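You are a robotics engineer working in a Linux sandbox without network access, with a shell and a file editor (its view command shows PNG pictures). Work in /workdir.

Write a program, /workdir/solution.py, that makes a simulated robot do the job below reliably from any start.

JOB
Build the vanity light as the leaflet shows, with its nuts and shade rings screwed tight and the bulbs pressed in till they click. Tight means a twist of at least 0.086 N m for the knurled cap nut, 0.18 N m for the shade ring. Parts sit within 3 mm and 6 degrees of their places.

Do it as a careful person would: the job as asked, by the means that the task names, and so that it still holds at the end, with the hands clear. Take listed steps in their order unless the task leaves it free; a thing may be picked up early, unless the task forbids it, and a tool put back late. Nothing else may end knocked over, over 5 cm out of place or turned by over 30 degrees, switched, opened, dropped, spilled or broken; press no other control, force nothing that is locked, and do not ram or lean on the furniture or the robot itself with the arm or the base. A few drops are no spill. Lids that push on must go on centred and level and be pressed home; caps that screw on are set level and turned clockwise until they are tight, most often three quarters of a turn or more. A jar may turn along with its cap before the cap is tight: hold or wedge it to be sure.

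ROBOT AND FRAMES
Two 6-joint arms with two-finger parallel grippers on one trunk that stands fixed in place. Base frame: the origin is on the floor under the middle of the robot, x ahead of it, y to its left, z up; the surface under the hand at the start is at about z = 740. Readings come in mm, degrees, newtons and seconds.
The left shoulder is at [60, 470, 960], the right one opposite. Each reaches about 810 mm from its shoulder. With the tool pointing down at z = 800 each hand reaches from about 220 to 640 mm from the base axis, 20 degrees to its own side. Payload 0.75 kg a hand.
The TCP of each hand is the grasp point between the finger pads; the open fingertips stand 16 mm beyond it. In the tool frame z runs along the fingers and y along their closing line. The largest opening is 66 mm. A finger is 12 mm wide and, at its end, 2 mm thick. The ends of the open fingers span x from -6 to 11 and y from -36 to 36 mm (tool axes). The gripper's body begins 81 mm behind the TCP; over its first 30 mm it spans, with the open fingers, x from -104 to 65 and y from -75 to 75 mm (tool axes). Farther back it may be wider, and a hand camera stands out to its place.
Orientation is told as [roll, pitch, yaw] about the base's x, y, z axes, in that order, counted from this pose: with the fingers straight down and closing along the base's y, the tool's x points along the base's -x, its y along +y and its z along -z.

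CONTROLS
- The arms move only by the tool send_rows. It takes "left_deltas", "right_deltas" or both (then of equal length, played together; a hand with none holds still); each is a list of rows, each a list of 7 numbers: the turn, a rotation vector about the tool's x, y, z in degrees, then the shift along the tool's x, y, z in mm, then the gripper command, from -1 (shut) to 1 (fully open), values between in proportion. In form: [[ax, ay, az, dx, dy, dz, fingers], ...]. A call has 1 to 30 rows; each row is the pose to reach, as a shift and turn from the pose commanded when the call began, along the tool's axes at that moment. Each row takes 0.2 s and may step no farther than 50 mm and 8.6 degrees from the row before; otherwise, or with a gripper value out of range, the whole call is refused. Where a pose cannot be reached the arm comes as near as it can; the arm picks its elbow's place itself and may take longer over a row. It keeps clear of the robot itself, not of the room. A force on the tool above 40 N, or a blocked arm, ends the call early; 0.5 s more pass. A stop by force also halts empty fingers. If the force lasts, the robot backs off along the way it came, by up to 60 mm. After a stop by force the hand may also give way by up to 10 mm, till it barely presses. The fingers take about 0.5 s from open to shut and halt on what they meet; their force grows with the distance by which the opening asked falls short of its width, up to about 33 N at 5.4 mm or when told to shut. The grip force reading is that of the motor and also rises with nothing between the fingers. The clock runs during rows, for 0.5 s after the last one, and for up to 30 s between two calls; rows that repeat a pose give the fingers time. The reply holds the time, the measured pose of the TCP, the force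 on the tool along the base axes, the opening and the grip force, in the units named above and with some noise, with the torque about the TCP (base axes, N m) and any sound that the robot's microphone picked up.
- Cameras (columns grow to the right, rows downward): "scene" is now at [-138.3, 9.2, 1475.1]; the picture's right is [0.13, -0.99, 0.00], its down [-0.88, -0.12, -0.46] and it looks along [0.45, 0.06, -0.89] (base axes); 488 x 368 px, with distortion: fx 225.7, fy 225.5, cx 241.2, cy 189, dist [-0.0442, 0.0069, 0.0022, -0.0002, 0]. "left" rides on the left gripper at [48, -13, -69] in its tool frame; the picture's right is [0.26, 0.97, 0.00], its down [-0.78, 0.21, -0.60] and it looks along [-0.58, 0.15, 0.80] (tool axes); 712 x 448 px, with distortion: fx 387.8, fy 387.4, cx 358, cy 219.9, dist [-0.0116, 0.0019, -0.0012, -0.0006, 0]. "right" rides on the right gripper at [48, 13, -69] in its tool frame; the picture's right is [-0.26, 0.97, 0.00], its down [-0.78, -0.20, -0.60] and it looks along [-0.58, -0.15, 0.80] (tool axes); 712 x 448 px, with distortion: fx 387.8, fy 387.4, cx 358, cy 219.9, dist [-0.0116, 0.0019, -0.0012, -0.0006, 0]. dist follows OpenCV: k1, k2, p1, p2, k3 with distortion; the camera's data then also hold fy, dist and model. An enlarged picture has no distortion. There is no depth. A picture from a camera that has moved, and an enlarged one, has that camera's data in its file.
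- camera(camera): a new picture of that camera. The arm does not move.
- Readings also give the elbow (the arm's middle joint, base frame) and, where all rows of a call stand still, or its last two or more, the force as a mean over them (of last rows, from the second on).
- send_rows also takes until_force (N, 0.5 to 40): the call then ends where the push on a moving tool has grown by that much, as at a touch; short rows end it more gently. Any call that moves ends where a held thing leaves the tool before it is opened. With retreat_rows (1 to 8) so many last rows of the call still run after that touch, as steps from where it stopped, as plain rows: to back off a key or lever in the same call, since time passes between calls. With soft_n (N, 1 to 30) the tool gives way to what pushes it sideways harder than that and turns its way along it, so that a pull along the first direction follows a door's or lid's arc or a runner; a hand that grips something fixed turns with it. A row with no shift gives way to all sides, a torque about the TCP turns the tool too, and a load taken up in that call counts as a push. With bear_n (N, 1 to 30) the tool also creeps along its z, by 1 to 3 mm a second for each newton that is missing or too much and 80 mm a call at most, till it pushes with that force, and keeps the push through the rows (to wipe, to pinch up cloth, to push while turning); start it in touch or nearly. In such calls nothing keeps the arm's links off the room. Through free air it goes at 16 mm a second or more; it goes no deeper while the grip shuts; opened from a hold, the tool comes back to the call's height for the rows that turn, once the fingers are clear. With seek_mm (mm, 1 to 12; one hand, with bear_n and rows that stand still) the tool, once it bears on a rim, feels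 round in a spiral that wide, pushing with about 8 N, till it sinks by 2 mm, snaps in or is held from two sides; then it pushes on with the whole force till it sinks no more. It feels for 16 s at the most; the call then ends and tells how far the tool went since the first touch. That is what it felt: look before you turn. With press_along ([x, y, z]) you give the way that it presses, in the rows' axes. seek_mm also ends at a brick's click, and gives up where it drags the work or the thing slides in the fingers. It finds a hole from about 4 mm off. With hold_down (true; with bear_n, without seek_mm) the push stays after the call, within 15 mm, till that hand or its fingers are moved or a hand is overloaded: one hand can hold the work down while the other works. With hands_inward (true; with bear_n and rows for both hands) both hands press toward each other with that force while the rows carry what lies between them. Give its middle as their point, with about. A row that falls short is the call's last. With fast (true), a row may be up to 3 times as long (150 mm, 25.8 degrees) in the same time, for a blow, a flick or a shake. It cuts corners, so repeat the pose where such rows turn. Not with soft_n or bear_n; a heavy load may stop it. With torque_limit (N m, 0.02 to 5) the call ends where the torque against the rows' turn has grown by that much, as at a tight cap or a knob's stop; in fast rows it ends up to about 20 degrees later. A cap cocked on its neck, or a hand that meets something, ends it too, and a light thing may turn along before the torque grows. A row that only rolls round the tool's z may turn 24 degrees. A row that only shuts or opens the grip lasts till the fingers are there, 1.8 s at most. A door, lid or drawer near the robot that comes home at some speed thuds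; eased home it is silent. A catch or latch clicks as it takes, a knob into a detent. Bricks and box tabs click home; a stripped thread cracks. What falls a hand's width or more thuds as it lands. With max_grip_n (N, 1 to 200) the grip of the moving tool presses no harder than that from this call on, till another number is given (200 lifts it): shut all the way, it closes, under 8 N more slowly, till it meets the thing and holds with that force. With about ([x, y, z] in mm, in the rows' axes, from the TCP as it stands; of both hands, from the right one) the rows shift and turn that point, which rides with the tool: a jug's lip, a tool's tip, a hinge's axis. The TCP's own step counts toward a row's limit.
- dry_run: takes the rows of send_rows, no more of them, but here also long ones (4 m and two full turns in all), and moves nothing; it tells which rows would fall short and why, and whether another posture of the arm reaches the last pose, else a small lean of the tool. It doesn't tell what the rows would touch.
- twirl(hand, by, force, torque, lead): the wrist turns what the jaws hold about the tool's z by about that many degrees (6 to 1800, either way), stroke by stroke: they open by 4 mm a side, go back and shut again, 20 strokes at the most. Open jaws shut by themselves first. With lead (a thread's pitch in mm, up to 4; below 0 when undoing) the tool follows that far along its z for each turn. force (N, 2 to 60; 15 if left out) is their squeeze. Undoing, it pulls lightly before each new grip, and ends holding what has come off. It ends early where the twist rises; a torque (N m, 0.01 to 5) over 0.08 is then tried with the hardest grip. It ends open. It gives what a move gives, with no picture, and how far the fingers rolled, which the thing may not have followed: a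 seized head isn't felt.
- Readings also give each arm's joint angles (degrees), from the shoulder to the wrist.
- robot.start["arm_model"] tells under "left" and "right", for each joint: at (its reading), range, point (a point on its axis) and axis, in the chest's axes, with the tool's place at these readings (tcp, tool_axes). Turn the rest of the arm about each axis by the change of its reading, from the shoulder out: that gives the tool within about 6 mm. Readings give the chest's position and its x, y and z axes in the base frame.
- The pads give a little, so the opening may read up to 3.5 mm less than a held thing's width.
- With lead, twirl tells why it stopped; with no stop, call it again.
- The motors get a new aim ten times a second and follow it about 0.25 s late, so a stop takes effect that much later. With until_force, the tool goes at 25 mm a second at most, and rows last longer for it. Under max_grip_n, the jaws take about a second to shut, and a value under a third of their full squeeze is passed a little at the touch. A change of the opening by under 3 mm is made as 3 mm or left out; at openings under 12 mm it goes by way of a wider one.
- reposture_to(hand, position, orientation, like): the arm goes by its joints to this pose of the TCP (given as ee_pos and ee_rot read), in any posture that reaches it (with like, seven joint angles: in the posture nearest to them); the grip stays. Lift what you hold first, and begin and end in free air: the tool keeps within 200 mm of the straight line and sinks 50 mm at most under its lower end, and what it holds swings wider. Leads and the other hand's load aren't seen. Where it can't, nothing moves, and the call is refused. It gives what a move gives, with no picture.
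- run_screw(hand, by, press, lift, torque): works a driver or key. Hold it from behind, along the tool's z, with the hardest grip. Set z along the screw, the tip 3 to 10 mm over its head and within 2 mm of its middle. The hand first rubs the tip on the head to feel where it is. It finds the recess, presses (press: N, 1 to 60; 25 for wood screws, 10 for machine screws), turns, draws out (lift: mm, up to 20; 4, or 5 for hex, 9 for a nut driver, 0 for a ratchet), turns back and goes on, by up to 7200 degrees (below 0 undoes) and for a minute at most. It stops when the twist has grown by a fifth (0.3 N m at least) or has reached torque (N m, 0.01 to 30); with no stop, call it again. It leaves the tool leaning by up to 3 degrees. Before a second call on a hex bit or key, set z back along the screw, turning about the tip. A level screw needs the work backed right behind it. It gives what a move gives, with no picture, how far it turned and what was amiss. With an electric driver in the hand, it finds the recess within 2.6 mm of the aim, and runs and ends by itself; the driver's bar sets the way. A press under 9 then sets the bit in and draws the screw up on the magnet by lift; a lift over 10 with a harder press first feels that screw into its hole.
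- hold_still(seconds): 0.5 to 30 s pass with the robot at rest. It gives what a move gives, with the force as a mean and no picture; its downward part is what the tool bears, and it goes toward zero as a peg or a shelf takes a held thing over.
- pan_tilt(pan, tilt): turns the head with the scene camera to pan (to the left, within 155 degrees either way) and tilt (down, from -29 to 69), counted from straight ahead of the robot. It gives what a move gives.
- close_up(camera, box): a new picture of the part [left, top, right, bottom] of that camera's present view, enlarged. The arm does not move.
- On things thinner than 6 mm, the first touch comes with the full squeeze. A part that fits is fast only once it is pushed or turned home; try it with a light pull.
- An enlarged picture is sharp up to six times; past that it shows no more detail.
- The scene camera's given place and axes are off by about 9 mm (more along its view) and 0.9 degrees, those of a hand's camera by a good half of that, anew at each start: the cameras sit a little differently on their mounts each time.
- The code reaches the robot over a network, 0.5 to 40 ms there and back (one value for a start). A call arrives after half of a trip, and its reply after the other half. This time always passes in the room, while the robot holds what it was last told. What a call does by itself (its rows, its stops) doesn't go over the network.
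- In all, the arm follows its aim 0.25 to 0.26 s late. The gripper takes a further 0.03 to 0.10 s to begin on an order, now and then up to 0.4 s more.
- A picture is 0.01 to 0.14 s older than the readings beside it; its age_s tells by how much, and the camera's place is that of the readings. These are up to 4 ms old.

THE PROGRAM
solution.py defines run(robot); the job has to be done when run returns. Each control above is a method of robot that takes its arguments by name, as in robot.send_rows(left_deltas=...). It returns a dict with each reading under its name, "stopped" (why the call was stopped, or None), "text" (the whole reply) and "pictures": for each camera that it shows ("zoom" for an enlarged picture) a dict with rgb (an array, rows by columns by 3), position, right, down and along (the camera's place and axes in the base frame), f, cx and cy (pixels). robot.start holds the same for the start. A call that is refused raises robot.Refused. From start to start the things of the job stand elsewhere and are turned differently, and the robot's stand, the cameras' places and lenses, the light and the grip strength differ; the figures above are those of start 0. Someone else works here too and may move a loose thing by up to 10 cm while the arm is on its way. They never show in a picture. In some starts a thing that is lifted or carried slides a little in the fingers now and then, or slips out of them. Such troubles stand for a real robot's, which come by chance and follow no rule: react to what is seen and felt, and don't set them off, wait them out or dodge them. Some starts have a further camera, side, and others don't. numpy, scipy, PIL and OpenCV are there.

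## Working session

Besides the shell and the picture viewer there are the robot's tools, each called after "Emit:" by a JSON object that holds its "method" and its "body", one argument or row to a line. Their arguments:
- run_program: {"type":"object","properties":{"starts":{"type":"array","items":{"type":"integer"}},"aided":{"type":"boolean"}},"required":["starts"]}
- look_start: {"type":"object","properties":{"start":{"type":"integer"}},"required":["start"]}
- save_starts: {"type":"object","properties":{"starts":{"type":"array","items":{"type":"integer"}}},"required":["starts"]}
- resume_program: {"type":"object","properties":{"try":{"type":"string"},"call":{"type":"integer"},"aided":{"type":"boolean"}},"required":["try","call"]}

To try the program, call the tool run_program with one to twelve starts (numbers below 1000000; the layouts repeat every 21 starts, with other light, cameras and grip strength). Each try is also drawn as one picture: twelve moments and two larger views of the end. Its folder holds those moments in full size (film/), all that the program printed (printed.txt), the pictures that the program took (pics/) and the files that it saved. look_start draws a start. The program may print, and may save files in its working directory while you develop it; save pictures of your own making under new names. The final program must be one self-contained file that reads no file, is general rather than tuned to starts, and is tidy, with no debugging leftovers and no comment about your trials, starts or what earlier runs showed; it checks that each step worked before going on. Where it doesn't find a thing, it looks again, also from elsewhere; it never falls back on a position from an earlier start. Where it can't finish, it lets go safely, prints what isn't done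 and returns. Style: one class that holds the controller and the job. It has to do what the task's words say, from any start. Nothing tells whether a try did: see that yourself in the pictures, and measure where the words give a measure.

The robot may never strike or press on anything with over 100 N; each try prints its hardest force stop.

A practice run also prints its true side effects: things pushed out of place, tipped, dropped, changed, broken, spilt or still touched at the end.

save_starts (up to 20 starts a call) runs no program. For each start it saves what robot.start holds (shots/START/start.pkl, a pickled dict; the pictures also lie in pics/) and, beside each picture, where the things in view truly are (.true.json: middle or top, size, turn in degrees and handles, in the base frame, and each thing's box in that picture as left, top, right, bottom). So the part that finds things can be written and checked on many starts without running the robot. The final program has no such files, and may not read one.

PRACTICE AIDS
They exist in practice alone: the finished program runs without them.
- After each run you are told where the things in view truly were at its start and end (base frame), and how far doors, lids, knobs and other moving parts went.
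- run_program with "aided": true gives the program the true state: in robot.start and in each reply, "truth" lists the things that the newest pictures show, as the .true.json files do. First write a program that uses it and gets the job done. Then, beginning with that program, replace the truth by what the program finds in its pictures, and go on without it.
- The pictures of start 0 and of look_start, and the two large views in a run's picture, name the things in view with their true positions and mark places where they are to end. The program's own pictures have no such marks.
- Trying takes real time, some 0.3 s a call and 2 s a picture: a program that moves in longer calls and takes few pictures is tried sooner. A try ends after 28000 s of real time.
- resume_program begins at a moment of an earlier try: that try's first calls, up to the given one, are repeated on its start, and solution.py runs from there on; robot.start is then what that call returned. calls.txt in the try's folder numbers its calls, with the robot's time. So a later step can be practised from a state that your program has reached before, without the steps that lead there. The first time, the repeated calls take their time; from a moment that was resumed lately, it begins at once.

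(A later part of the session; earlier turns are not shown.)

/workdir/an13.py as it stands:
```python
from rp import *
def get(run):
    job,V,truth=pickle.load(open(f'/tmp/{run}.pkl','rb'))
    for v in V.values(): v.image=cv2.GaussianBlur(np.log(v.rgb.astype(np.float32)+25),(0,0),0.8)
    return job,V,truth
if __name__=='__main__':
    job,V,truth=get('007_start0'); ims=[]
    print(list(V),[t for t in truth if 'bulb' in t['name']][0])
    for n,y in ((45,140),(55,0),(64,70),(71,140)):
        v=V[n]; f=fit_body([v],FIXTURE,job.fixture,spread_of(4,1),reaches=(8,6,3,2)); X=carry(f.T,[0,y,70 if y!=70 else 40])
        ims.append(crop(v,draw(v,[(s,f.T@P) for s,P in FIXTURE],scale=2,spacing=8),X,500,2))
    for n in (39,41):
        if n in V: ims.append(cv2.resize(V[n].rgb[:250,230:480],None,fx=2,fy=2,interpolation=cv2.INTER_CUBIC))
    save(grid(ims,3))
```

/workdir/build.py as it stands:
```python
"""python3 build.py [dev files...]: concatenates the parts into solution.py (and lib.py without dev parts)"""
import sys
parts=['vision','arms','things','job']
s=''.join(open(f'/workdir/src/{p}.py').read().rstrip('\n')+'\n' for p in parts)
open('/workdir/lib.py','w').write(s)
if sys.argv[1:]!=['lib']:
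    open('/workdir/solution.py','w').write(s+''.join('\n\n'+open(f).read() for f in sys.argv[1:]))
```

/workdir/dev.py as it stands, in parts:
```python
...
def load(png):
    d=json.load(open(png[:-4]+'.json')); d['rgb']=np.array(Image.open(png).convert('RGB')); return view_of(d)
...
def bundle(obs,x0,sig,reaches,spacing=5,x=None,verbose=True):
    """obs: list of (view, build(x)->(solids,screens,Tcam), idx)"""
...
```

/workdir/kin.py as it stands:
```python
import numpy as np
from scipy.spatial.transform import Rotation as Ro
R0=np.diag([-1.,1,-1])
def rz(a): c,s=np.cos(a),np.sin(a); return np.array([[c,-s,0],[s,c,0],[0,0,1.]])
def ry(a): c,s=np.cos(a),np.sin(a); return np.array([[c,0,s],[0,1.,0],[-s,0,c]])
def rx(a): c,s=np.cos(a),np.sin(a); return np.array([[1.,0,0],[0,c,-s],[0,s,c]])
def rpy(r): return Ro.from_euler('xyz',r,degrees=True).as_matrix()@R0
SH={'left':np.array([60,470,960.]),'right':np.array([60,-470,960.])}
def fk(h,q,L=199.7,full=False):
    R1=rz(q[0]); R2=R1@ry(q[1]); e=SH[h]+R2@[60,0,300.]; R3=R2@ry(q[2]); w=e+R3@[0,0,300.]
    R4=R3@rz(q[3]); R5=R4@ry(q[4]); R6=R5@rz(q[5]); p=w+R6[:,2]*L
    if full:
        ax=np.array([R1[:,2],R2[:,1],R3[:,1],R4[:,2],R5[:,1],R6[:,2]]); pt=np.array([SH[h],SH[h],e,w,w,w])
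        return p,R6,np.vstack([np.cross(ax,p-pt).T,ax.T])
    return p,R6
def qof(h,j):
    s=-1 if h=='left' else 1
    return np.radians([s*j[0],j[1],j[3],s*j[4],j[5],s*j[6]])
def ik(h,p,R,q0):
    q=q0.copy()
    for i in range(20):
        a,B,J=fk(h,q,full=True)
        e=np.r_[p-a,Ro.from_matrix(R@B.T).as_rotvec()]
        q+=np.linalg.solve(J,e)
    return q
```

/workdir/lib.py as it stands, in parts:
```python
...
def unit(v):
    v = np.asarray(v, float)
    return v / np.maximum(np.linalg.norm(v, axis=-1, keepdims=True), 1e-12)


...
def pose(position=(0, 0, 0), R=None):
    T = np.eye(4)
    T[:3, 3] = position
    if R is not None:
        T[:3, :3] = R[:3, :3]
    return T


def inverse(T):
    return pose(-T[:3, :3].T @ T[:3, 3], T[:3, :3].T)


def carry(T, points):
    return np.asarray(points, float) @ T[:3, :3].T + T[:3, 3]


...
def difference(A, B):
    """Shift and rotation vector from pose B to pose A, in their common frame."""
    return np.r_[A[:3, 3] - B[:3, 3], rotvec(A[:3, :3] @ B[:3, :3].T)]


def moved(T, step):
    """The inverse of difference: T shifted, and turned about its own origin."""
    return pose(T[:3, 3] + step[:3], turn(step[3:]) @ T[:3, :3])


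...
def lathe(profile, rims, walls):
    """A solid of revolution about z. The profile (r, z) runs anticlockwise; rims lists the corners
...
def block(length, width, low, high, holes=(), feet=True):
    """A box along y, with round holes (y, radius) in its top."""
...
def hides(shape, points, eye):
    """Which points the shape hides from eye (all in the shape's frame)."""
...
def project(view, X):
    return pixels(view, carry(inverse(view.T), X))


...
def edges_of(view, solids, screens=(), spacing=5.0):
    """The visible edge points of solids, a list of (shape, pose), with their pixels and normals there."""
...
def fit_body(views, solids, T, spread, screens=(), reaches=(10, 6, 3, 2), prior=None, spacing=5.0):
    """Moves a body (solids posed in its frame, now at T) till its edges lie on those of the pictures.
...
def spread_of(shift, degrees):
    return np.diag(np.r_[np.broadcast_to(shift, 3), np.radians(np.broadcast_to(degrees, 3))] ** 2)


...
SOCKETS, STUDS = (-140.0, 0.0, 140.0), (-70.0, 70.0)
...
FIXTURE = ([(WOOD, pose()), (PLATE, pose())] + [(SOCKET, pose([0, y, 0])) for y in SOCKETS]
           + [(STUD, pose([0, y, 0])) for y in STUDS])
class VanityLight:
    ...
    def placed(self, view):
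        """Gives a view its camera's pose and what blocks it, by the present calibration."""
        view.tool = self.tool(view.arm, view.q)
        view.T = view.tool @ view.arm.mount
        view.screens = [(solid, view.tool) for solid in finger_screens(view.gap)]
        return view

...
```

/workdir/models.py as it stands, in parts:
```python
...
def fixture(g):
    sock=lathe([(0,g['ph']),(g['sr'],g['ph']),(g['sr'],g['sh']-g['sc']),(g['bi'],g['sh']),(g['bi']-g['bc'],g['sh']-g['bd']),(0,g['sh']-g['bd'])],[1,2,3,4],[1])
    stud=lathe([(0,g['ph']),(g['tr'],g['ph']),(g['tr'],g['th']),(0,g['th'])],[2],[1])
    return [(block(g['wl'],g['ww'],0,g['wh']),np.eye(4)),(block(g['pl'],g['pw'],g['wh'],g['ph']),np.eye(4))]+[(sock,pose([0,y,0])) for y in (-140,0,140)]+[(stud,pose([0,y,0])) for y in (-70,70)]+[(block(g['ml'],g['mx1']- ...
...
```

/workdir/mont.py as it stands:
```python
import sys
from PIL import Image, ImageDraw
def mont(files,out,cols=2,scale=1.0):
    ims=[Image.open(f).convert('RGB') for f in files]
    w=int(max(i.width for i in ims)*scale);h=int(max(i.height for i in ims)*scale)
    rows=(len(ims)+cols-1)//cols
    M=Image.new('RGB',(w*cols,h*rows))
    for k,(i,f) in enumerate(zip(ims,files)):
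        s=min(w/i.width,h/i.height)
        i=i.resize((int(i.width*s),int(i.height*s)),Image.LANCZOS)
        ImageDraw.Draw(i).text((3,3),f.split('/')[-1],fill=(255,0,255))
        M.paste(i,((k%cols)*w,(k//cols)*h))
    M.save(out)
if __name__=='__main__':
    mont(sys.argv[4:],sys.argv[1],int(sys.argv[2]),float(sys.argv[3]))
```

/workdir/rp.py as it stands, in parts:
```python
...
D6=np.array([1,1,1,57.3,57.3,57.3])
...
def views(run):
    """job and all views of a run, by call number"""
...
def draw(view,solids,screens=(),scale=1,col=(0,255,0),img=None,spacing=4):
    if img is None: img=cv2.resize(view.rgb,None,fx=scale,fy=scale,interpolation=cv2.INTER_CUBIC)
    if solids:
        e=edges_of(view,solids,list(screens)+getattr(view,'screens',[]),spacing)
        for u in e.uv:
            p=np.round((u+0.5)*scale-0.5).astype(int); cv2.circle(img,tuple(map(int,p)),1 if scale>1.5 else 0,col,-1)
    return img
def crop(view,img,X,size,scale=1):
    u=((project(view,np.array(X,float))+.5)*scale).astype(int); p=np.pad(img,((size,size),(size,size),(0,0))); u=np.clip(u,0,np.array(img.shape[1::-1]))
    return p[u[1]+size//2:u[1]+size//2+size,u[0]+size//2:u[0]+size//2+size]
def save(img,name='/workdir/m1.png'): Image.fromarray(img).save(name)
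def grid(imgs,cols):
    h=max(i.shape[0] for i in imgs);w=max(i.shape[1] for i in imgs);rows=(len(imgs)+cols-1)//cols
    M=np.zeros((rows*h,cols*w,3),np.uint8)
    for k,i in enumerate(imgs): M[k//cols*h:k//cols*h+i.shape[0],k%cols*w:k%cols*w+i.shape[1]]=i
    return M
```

View /workdir/m1.png

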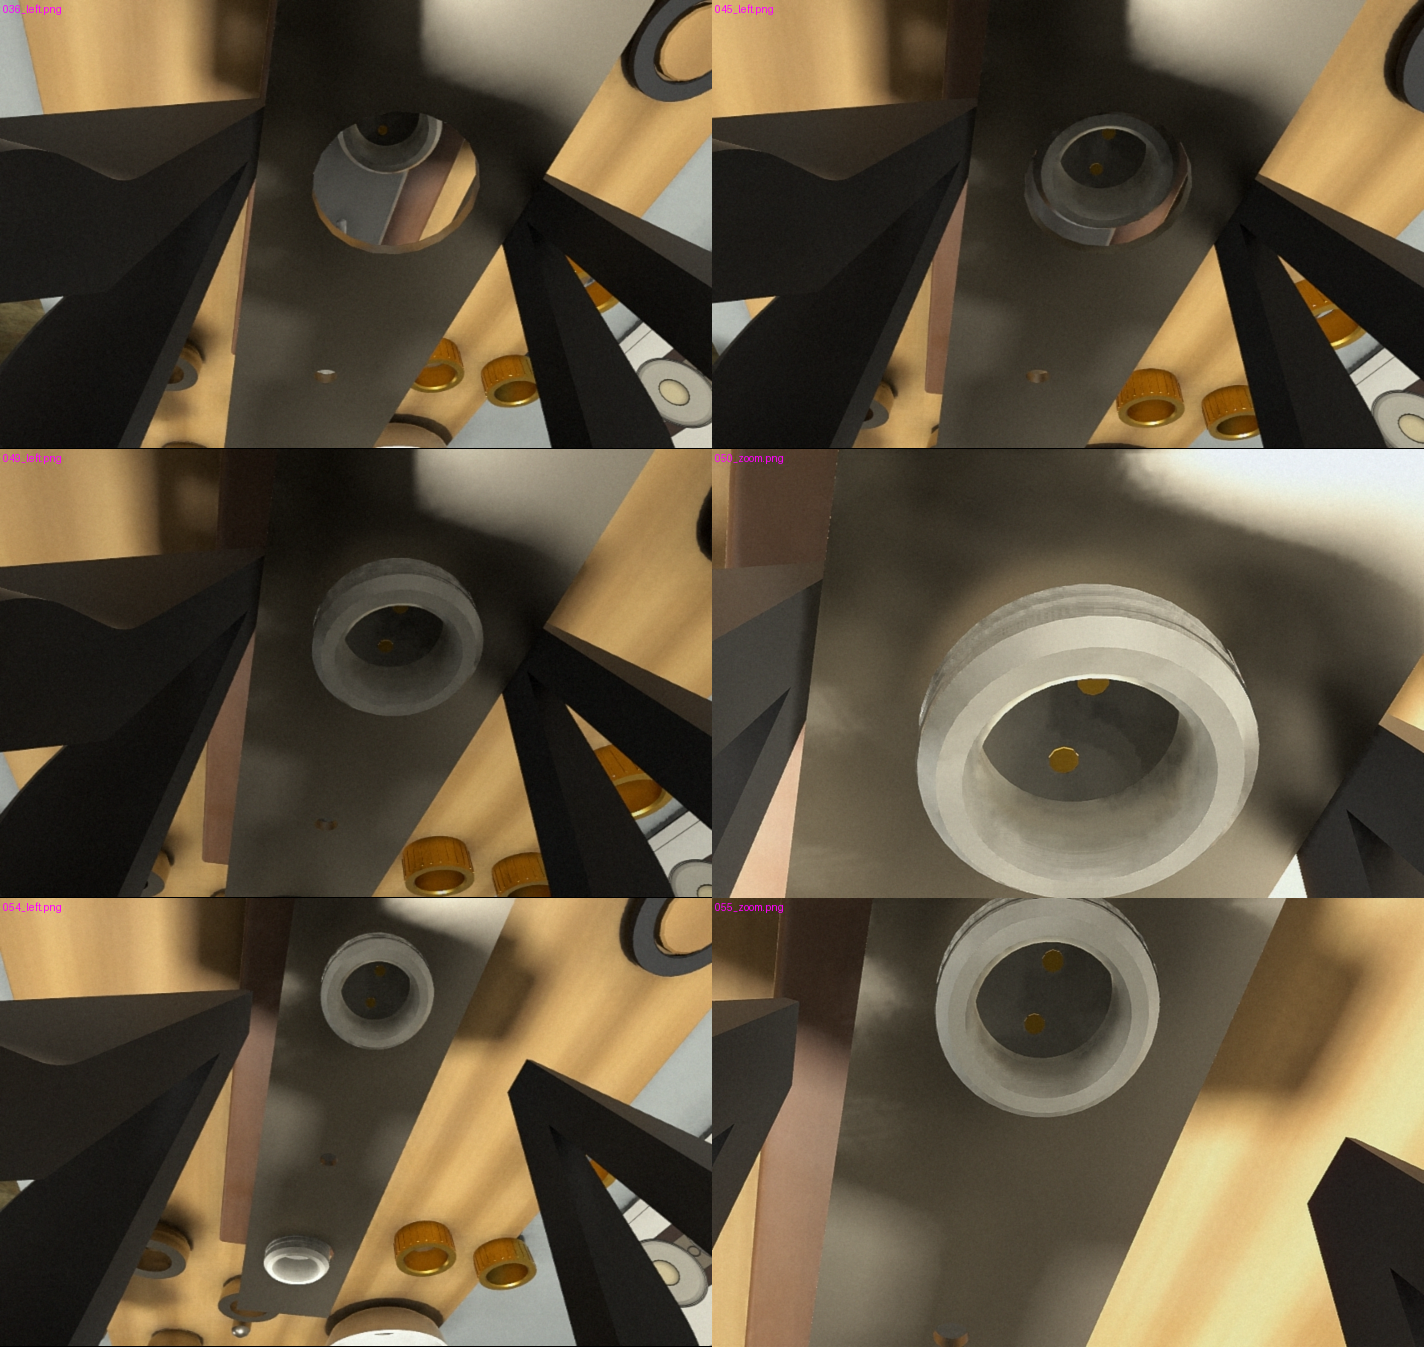

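```bash
cd /workdir && python3 - <<'E'
import pickle,glob
seen=set()
for f in sorted(glob.glob('runs/00[789]_*/log.pkl')):
    s,log=pickle.load(open(f,'rb'))
    for i,l in enumerate(log):
        for t in l[2].get('truth',[]):
            if not any(k in t['name'] for k in ('cup','gasket','shade','bulb','nut','bar')):
                k=(f,t['name'],tuple(t['centre']))
                if k not in seen:
                    seen.add(k)
                    if '009' in f or '007' in f: print(f,i,t)
s,log=pickle.load(open('runs/009_start5/log.pkl','rb'))
for i in (40,44,48): print([t for t in log[i][2]['truth'] if 'bar' in t['name']])
E
ls runs/009_start5/film; cat runs/009_start5/calls.txt | tail -12 | cut -c1-150
```

```text
[{'name': 'lamp cover bar', 'centre': [443.0, 50.0, 823.0], 'size': [410.0, 56.0, 22.0], 'yaw': -90.0, 'tilt': 0, 'foot_top_z': [811.0, 835.0]}]
[{'name': 'lamp cover bar', 'centre': [444.0, 48.0, 809.0], 'size': [410.0, 56.0, 22.0], 'yaw': -90.0, 'tilt': 0, 'foot_top_z': [798.0, 820.0]}]
[{'name': 'lamp cover bar', 'centre': [444.0, 48.0, 809.0], 'size': [410.0, 56.0, 22.0], 'yaw': -90.0, 'tilt': 0, 'foot_top_z': [798.0, 820.0]}]
00_0s.png
01_6s.png
02_11s.png
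03_11s.png
04_16s.png
05_22s.png
06_27s.png
07_32s.png
08_38s.png
09_38s.png
10_44s.png
11_46s.png
58 38.5 s send_rows
59 38.5 s camera
60 38.6 s close_up
61 39.5 s send_rows
62 39.5 s camera
63 39.5 s close_up
64 41.6 s send_rows
65 43.7 s send_rows
66 44.6 s send_rows
67 46.0 s send_rows
68 46.0 s camera
69 46.0 s close_up
```

View /workdir/runs/009_start5/film.png

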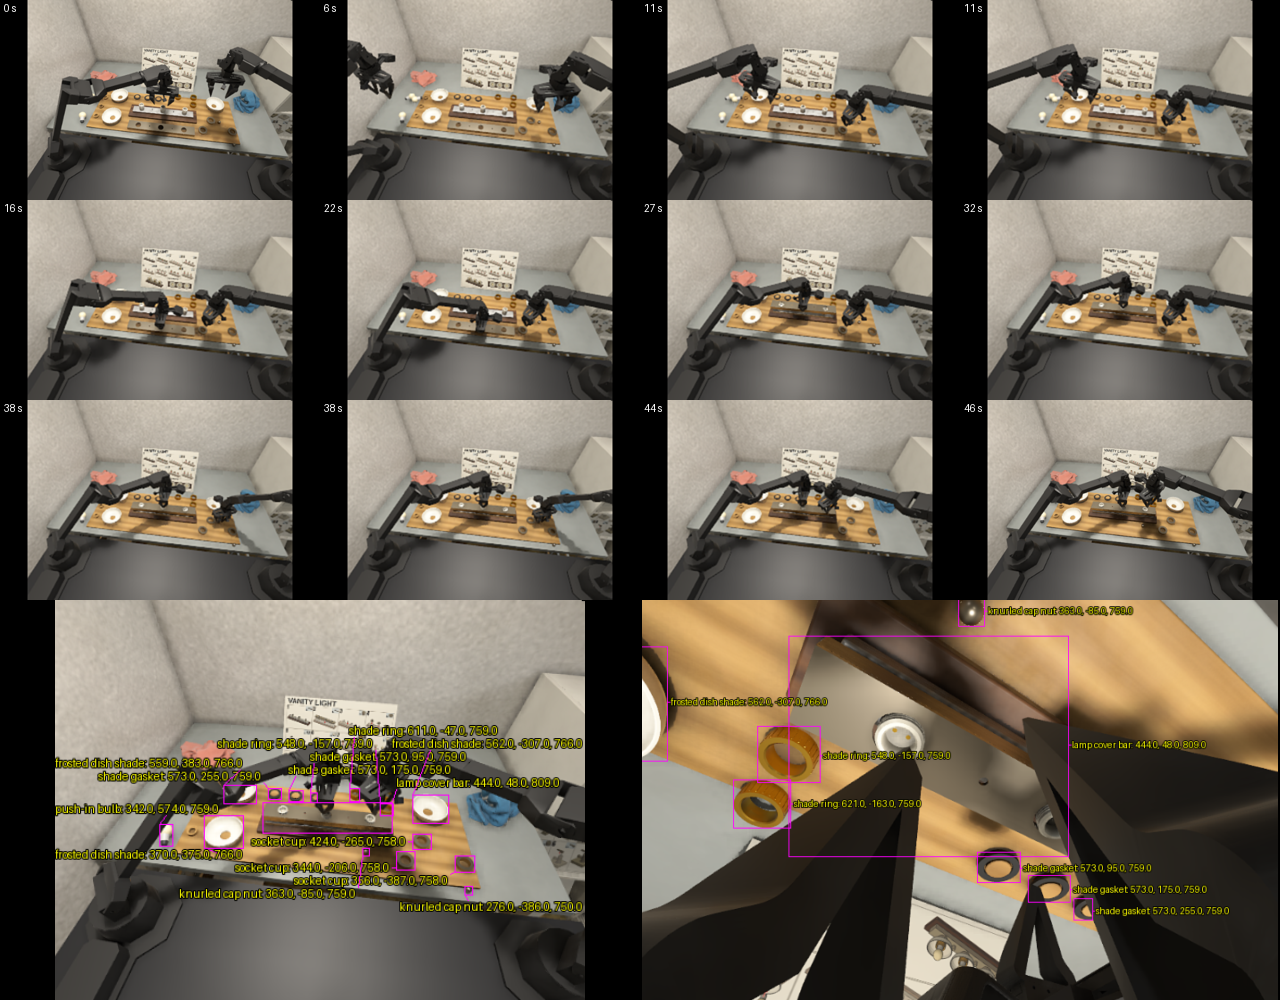

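```bash
cd /workdir && python3 - <<'E'
import pickle,glob,numpy as np
for f in sorted(glob.glob('runs/00[789]_*/log.pkl')):
    s,log=pickle.load(open(f,'rb')); seen={}
    for i,r in enumerate([s]+[l[2] for l in log]):
        for t in r.get('truth',[]): seen[(t['name'],tuple(t['centre']))]=t
    g=[t['centre'] for t in seen.values() if 'gasket' in t['name']]
    print(f,np.mean(g,0),[t for t in seen.values() if t['name'] not in ('lamp cover bar','socket cup','shade gasket','frosted dish shade','knurled cap nut','shade ring','push-in bulb')])
E
cat start0/pics/000_scene.json | head -c 1500; ls start0 start0/pics shots/5/pics
```

```text
runs/007_start0/log.pkl [573. 275. 759.] []
runs/008_start10/log.pkl [573. 375. 759.] []
runs/008_start11/log.pkl [573. 475. 759.] []
runs/008_start12/log.pkl [573. 275. 759.] []
runs/008_start13/log.pkl [573. 375. 759.] []
runs/008_start17/log.pkl [573. 325. 759.] []
runs/008_start19/log.pkl [573. 325. 759.] []
runs/008_start3/log.pkl [623. 225. 759.] []
runs/008_start4/log.pkl [573. 275. 759.] []
runs/008_start5/log.pkl [573. 175. 759.] []
runs/008_start6/log.pkl [623. 325. 759.] []
runs/008_start7/log.pkl [573. 175. 759.] []
runs/008_start9/log.pkl [623. 325. 759.] []
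runs/009_start5/log.pkl [573. 175. 759.] []
{"position": [-138.3, 9.2, 1475.1], "right": [0.1321, -0.9912, 0.0], "down": [-0.881, -0.1174, -0.4583], "along": [0.4543, 0.0605, -0.8888], "f": 225.7, "cx": 241.2, "cy": 189.0, "fy": 225.5, "dist": [-0.0442, 0.0069, 0.0022, -0.0002, 0], "model": "radial", "age_s": 0.028}shots/5/pics:
000_left.json
000_left.png
000_left.true.json
000_right.json
000_right.png
000_right.true.json
000_scene.json
000_scene.png
000_scene.true.json

start0:
pics

start0/pics:
000_left.json
000_left.png
000_right.json
000_right.png
000_scene.json
000_scene.png
```

```bash
cd /workdir && grep -l -i "backplate" -r shots runs --include=*.json --include=*.txt | head; python3 - <<'E'
import json,glob,pickle
for f in sorted(glob.glob('/workdir/shots/*/pics/*.true.json')):
    for t in json.load(open(f))['things']:
        if t['name'] not in ('lamp cover bar','socket cup','shade gasket','frosted dish shade','knurled cap nut','shade ring','push-in bulb'): print(f,t)
for f in sorted(glob.glob('/workdir/runs/00[2-6]*/log.pkl')):
    s=str(pickle.load(open(f,'rb'))[1])
    i=s.find('backplate')
    if i>0: print(f,s[i-30:i+200])
E
```

```text
(no output)
```

```bash
cd /workdir && cat > an14.py <<'E'
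from rp import *
from dev import bundle
job,V,truth=views('009_start5')
arms,fx,T=pickle.load(open(sorted(glob.glob('/tmp/exp4_*.pkl'))[-1],'rb')) if glob.glob('/tmp/exp4_*.pkl') else (None,)*3
print(list(V),arms is None)
E
python3 build.py lib; python3 an14.py; ls /tmp/exp4* runs/009_start5; rm -f m1.png;  P=runs/009_start5/pics; python3 mont.py m1.png 2 1 $P/021_left.png $P/022_zoom.png $P/046_zoom.png $P/058_zoom.png $P/069_right.png $P/070_zoom.png
```

```text
[3, 4, 6, 7, 9, 10, 12, 15, 18, 19, 26, 27, 29, 30, 32, 33, 35, 40, 41, 44, 45, 48, 49, 51, 52, 59, 60, 62, 63, 68, 69] False
/tmp/exp4_16.pkl
/tmp/exp4_49.pkl

runs/009_start5:
calls.txt
film
film.png
log.pkl
notes.txt
pics
printed.txt
solution.py
```

View /workdir/m1.png

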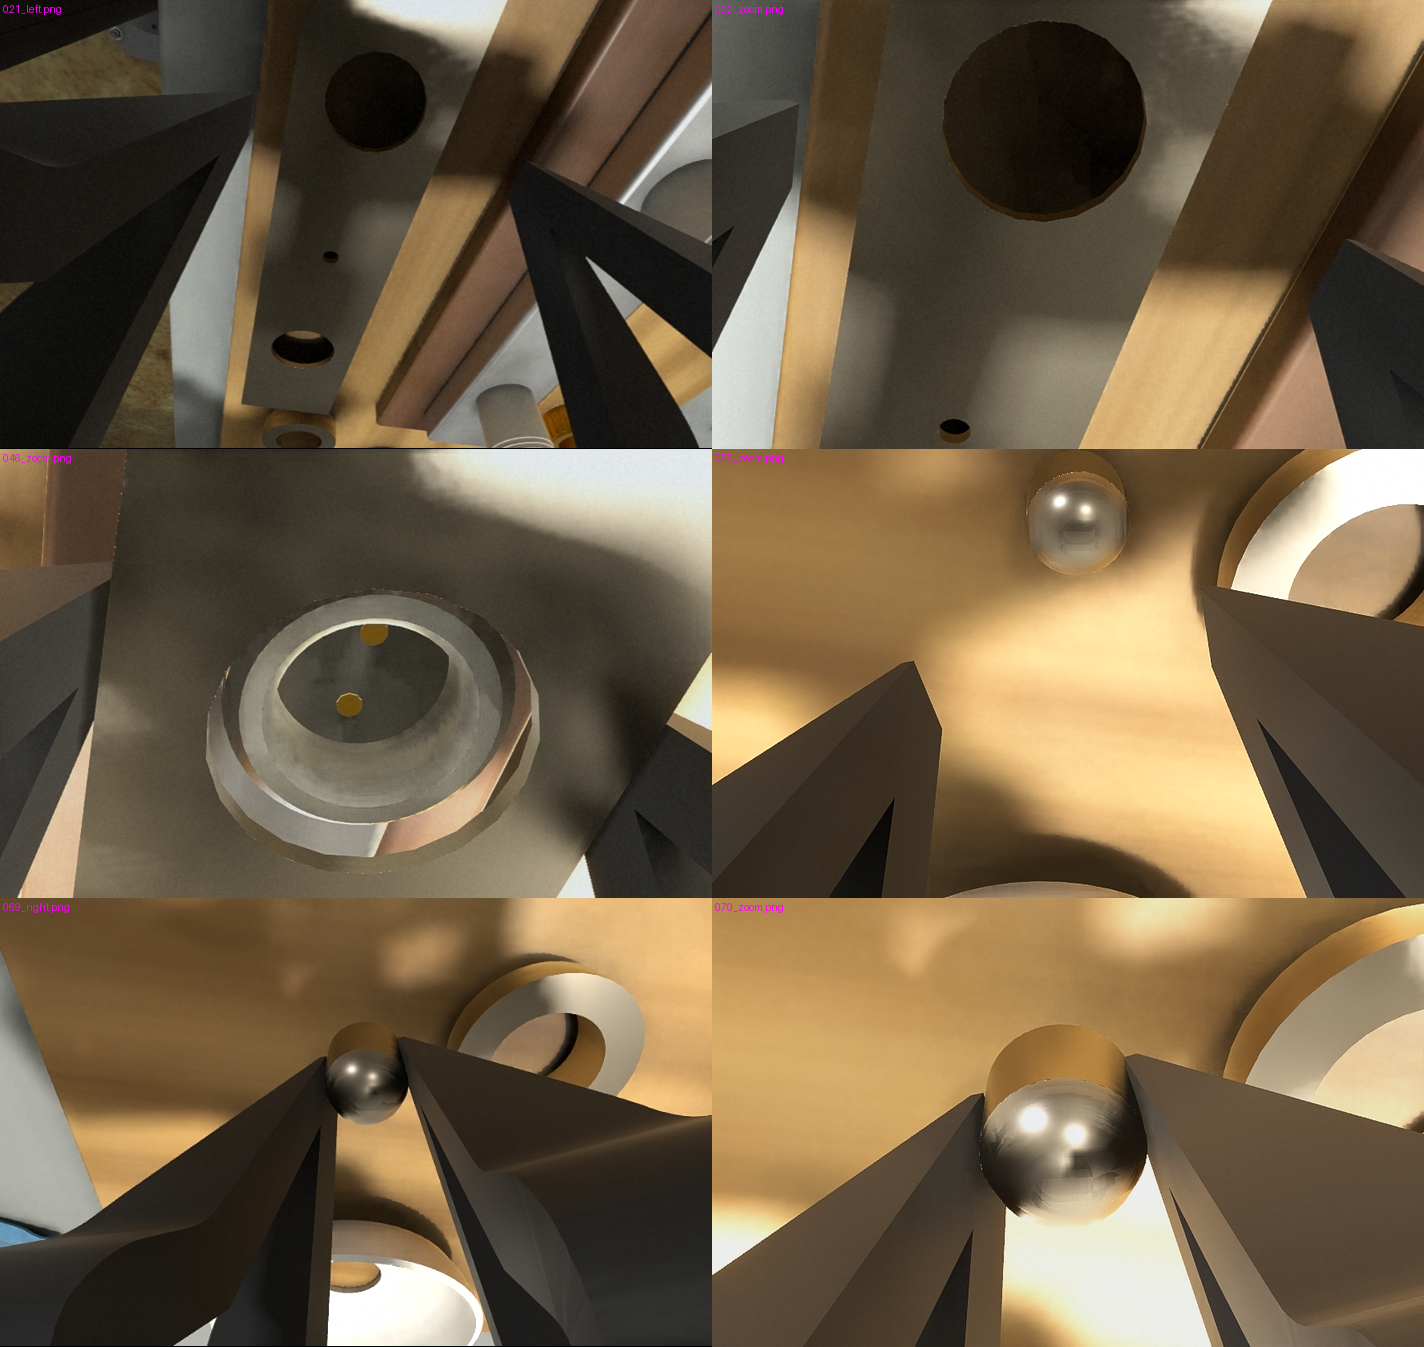

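```bash
cd /workdir && cat > an14.py <<'E'
from rp import *
from dev import bundle
job,V,truth=views('009_start5')
job.arms,job.fixture,T=pickle.load(open('/tmp/exp4_49.pkl','rb'))
for v in V.values(): v.arm=job.arms[v.arm.name=='right']; job.placed(v)
def bar(r,s,w=56): return block(410,w,0,22,holes=[(y,r) for y in (-140,0,140)]+[(y,s) for y in (-70,70)])
ims=[]
for ns,c in (((18,19),[327,50,749]),((26,27),[327,50,749]),((29,30),[324,53,779]),((32,33),[440,54,849]),((40,41),[443,50,812])):
    vs=[V[n] for n in ns]; f=fit_body(vs,[(bar(17,3.6),pose())],pose(c),spread_of(3,1.5),reaches=(20,14,8,4,2))
    obs=[(v,(lambda x,v=v,Tc=v.T.copy():([(bar(x[6],x[7]),moved(f.T,x[:6]))],v.screens,Tc)),list(range(8))) for v in vs]
    x,sd,sc=bundle(obs,[0]*6+[17,3.6],[3,3,3,.03,.03,.03,1,1],(8,4,3,2),verbose=False)
    B=moved(f.T,x[:6]); print(ns,x[6:],sd[6:],sc,difference(B,pose(c))*D6,'in tool',(inverse(vs[0].tool)@B)[:3,3])
    ims.append(draw(vs[0],[(bar(x[6],x[7]),B)]))
def sock(x): return lathe([(0,31.5),(x[0],31.5),(x[0],78.6-x[1]),(x[2],78.6),(x[3],78.6),(x[4],78.6-x[5]),(x[4],78.6-x[6]),(0,78.6-x[6])],[2,3,4,5,6],[])
for ns in ((40,41),(44,45),(48,49)):
    vs=[V[n] for n in ns]
    f=fit_body(vs,[(sock([16,1.8,14.4,11.8,10.5,1.6,15]),pose())],job.fixture,spread_of(3,.3),reaches=(20,14,8,4,2))
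    print(ns,f.score,difference(f.T,job.fixture)*D6); ims.append(draw(vs[1],[(sock([16,1.8,14.4,11.8,10.5,1.6,15]),f.T)]))
save(grid(ims[1:2]+ims[3:],2))
E
rm -f m1.png; python3 an14.py
```

```text
(18, 19) [16.96  3.49] [0.03 0.07] [0.89 0.87] [-1.12 -0.06 -1.07 -0.07 -0.01  0.  ] in tool [-1.88 -0.36 80.63]
(26, 27) [17.    3.48] [0.02 0.1 ] [0.88 0.81] [-0.81 -0.12 -1.25 -0.04  0.02  0.02] in tool [ 2.51 -0.03 21.41]
(29, 30) [17.07  3.67] [0.02 0.11] [0.91 0.86] [-0.75 -0.07 -1.14  0.13  0.61 -0.32] in tool [ 2.48 -0.02 21.43]
(32, 33) [17.06  3.62] [0.02 0.11] [0.82 0.81] [-1.15  0.51 -1.3   0.5   0.98 -0.18] in tool [ 2.28  0.05 21.64]
(40, 41) [17.06  3.64] [0.02 0.1 ] [0.78 0.77] [-1.37  0.2  -0.84 -0.46  0.07 -0.16] in tool [ 2.42 -0.03 21.53]
(40, 41) 0.49885393831960917 [-1.41  0.42 -0.38  0.01  0.3  -0.  ]
(44, 45) 0.4862370822432648 [-1.37  0.58 -0.12  0.17  0.27 -0.  ]
(48, 49) 0.5000454954250224 [-0.62  0.5   0.24  0.15  0.03  0.  ]
```

View /workdir/m1.png

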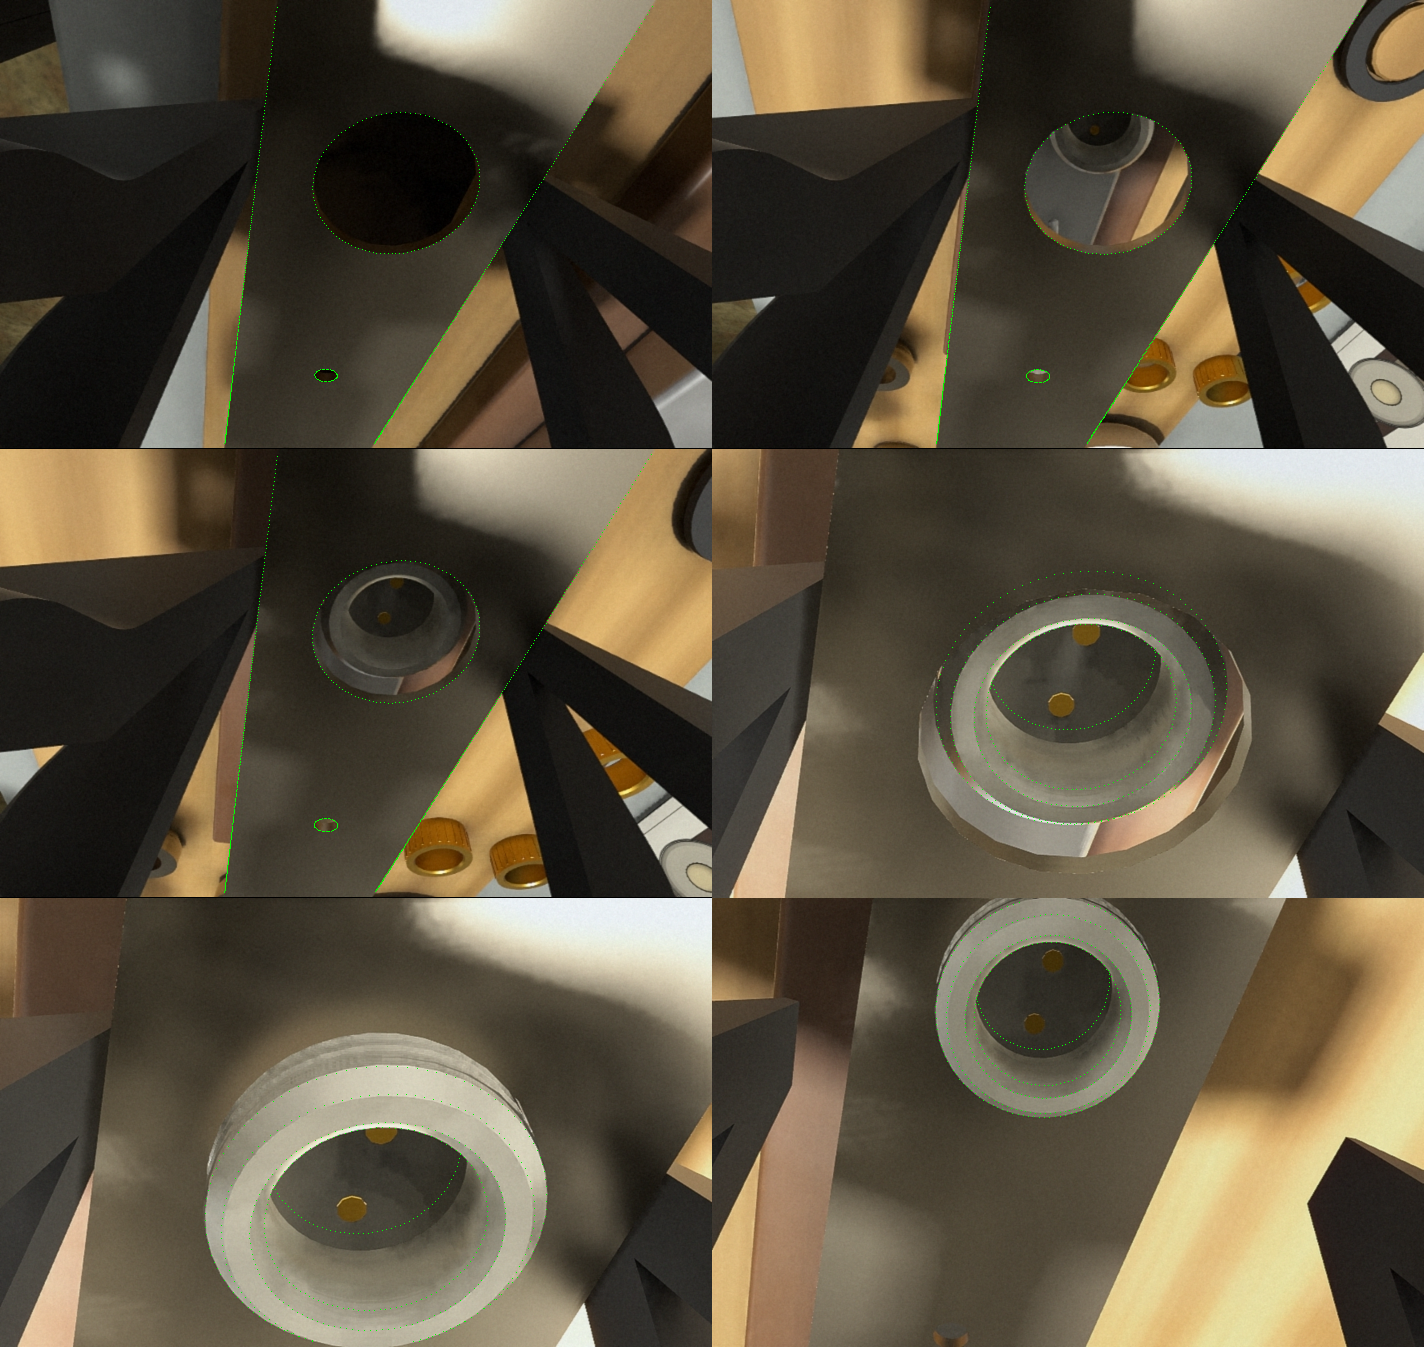

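```bash
cd /workdir && cat > an15.py <<'E'
from an13 import *
from dev import bundle
job,V,truth=get('007_start0')
j2,V2,_=views('009_start5'); j2.arms,j2.fixture,T=pickle.load(open('/tmp/exp4_49.pkl','rb'))
for v in V2.values(): v.arm=j2.arms[v.arm.name=='right']; j2.placed(v)
names='wl ww wh pl pw ph sr sc so si bi bc bd top tr th ty'.split()
x0=[450,99,13,400,46.3,31.5,16,1.8,14.4,11.8,10.5,1.6,13,78.6,2.4,47.5,70]; sg=[3,2,1.5,3,2,2,.3,.3,.3,.3,.5,.5,1,.05,.5,2,1]
def fx(x):
    g=Record(**dict(zip(names,x)))
    s=lathe([(0,g.ph),(g.sr,g.ph),(g.sr,g.top-g.sc),(g.so,g.top),(g.si,g.top),(g.bi,g.top-g.bc),(g.bi,g.top-g.bd),(0,g.top-g.bd)],[1,2,3,4,5,6],[1])
    t=lathe([(0,g.ph),(g.tr,g.ph),(g.tr,g.th),(0,g.th)],[1,2],[1])
    return [(block(g.wl,g.ww,0,g.wh),pose()),(block(g.pl,g.pw,g.wh,g.ph),pose())]+[(s,pose([0,y,0])) for y in SOCKETS]+[(t,pose([0,y*g.ty,0])) for y in (-1,1)]
sel=[(job,V[n]) for n in (43,45,53,55,62,64,69,71,75,77) if n in V]+[(j2,V2[n]) for n in (12,15)]
for run in ('008_start4','008_start5','008_start13','008_start6'):
    j,W,_=get(run)
    for v in W.values():
        if v.zoom and len(edges_of(v,[(s,j.fixture@P) for s,P in FIXTURE],v.screens).X)>330: sel.append((j,v))
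obs=[]; X0=list(x0); SG=list(sg); n=len(x0)
for j,v in sel:
    f=fit_body([v],FIXTURE,j.fixture,spread_of(4,1),reaches=(14,10,6,3,2)); k=len(X0); X0+=[0]*6; SG+=[2,2,2,.01,.01,.01]
    obs.append((v,(lambda x,k=k,F=f.T,v=v,Tc=v.T.copy():([(s,moved(F,x[k:k+6])@P) for s,P in fx(x[:n])],v.screens,Tc)),list(range(n))+list(range(k,k+6))))
x,sd,sc=bundle(obs,X0,SG,(6,4,3,2,2),spacing=4)
print({a:(round(b,2),round(c,2)) for a,b,c in zip(names,x.tolist(),sd.tolist())}); print(sc)
ims=[]
for (v,b,_),(j,_v) in zip(obs,sel):
    S=b(x)[0]
    for s,T in S[-2:]:
        X=carry(T,[0,0,40]); u=project(v,X)
        if (u>30).all() and (u<v.size-30).all() and v.f[0]/np.linalg.norm(X-v.T[:3,3])>2.2 and len(ims)<8:
            ims.append(np.vstack([crop(v,draw(v,[],scale=4),X,300,4),crop(v,draw(v,S,scale=4,spacing=4),X,300,4)]))
save(grid(ims,4))
E
rm -f m1.png; python3 an15.py
```

```text
reach 6 score 0.655 0.512
reach 4 score 0.698 0.55
reach 3 score 0.759 0.651
reach 2 score 0.737 0.637
reach 2 score 0.737 0.636
{'wl': (447.79, 0.22), 'ww': (98.54, 0.07), 'wh': (15.43, 0.12), 'pl': (398.16, 0.18), 'pw': (46.36, 0.04), 'ph': (33.99, 0.08), 'sr': (15.96, 0.01), 'sc': (0.11, 0.05), 'so': (16.0, 0.02), 'si': (10.3, 0.03), 'bi': (10.16, 0.03), 'bc': (1.05, 0.1), 'bd': (9.52, 0.09), 'top': (78.53, 0.05), 'tr': (2.42, 0.04), 'th': (48.69, 0.17), 'ty': (70.03, 0.05)}
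[0.7  0.65 0.67 0.64 0.71 0.69 0.73 0.67 0.67 0.67 0.76 0.71 0.78 0.82 0.81 0.81 0.81 0.81 0.71 0.82 0.84]
```

View /workdir/m1.png

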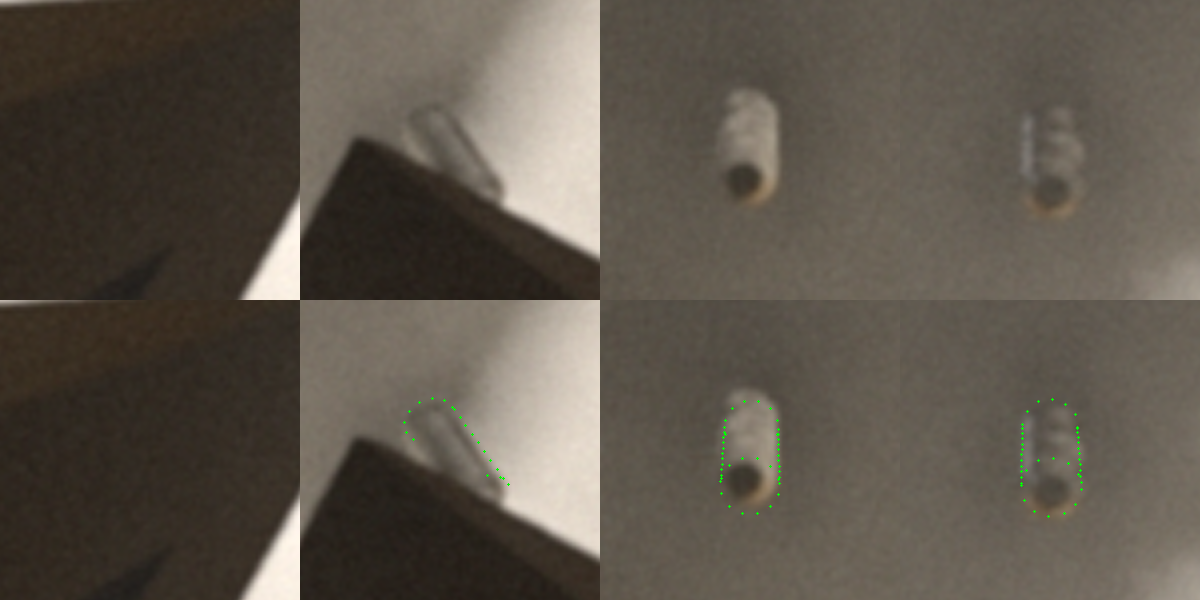

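```bash
cd /workdir && cat > an16.py <<'E'
from an13 import *
ims=[]
job,V,truth=get('007_start0')
for n in (39,41): ims.append(cv2.resize(V[n].rgb[:200,250:450],None,fx=2,fy=2,interpolation=cv2.INTER_CUBIC)[25:375,25:375])
for name,cnt,mm in (('bulb',6,100),('shade',4,150),('cup',4,75)):
    c=[]
    for run in sorted(glob.glob('/tmp/008*.pkl')):
        j,W,tr=get(run[5:-4])
        for t in tr:
            if t['name'].split()[-1]!=name: continue
            for v in W.values():
                if not v.zoom: continue
                X=np.array(t['centre']); u=project(v,X); s=v.f[0]/carry(inverse(v.T),X)[2]; m=mm*s/2
                if (u>m*.8).all() and (u<v.size-m*.8).all() and not any(hides(a,carry(inverse(b),X[None]+[[0,0,0],[0,30,0],[0,-30,0],[30,0,0]]),carry(inverse(b),v.T[:3,3])).any() for a,b in v.screens):
                    k=350/(2*m); ray=unit(X-v.T[:3,3])
                    c.append((-ray[2] if name=='bulb' else ray[2]+t['tilt']/100,crop(v,draw(v,[],scale=k),X,350,k),run,t))
    c.sort(key=lambda a:-a[0]); ims+=[a[1] for a in c[:cnt]]; print([(a[2][5:-4],a[3]['centre'],a[3]['yaw'],a[3]['tilt']) for a in c[:cnt]])
save(grid(ims,4))
E
rm -f m1.png; python3 an16.py
```

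```text
[('008_start10', [269.0, 514.0, 763.0], -58.0, 90), ('008_start17', [282.0, 608.0, 764.0], -82.0, 96), ('008_start11', [303.0, 796.0, 768.0], 169.0, 75), ('008_start17', [282.0, 608.0, 764.0], -82.0, 96), ('008_start5', [342.0, 574.0, 759.0], -162.0, 76), ('008_start9', [330.0, 682.0, 765.0], 153.0, 64)]
[('008_start10', [629.0, -87.0, 765.0], -172.0, 15), ('008_start10', [629.0, -87.0, 765.0], -172.0, 15), ('008_start11', [642.0, 2.0, 763.0], 101.0, 10), ('008_start19', [655.0, 544.0, 762.0], 161.0, 8)]
[('008_start12', [280.0, -300.0, 757.0], 82.0, 23), ('008_start19', [330.0, -284.0, 755.0], 8.0, 18), ('008_start12', [622.0, -81.0, 758.0], 175.0, 0), ('008_start12', [622.0, -81.0, 758.0], 175.0, 0)]
```

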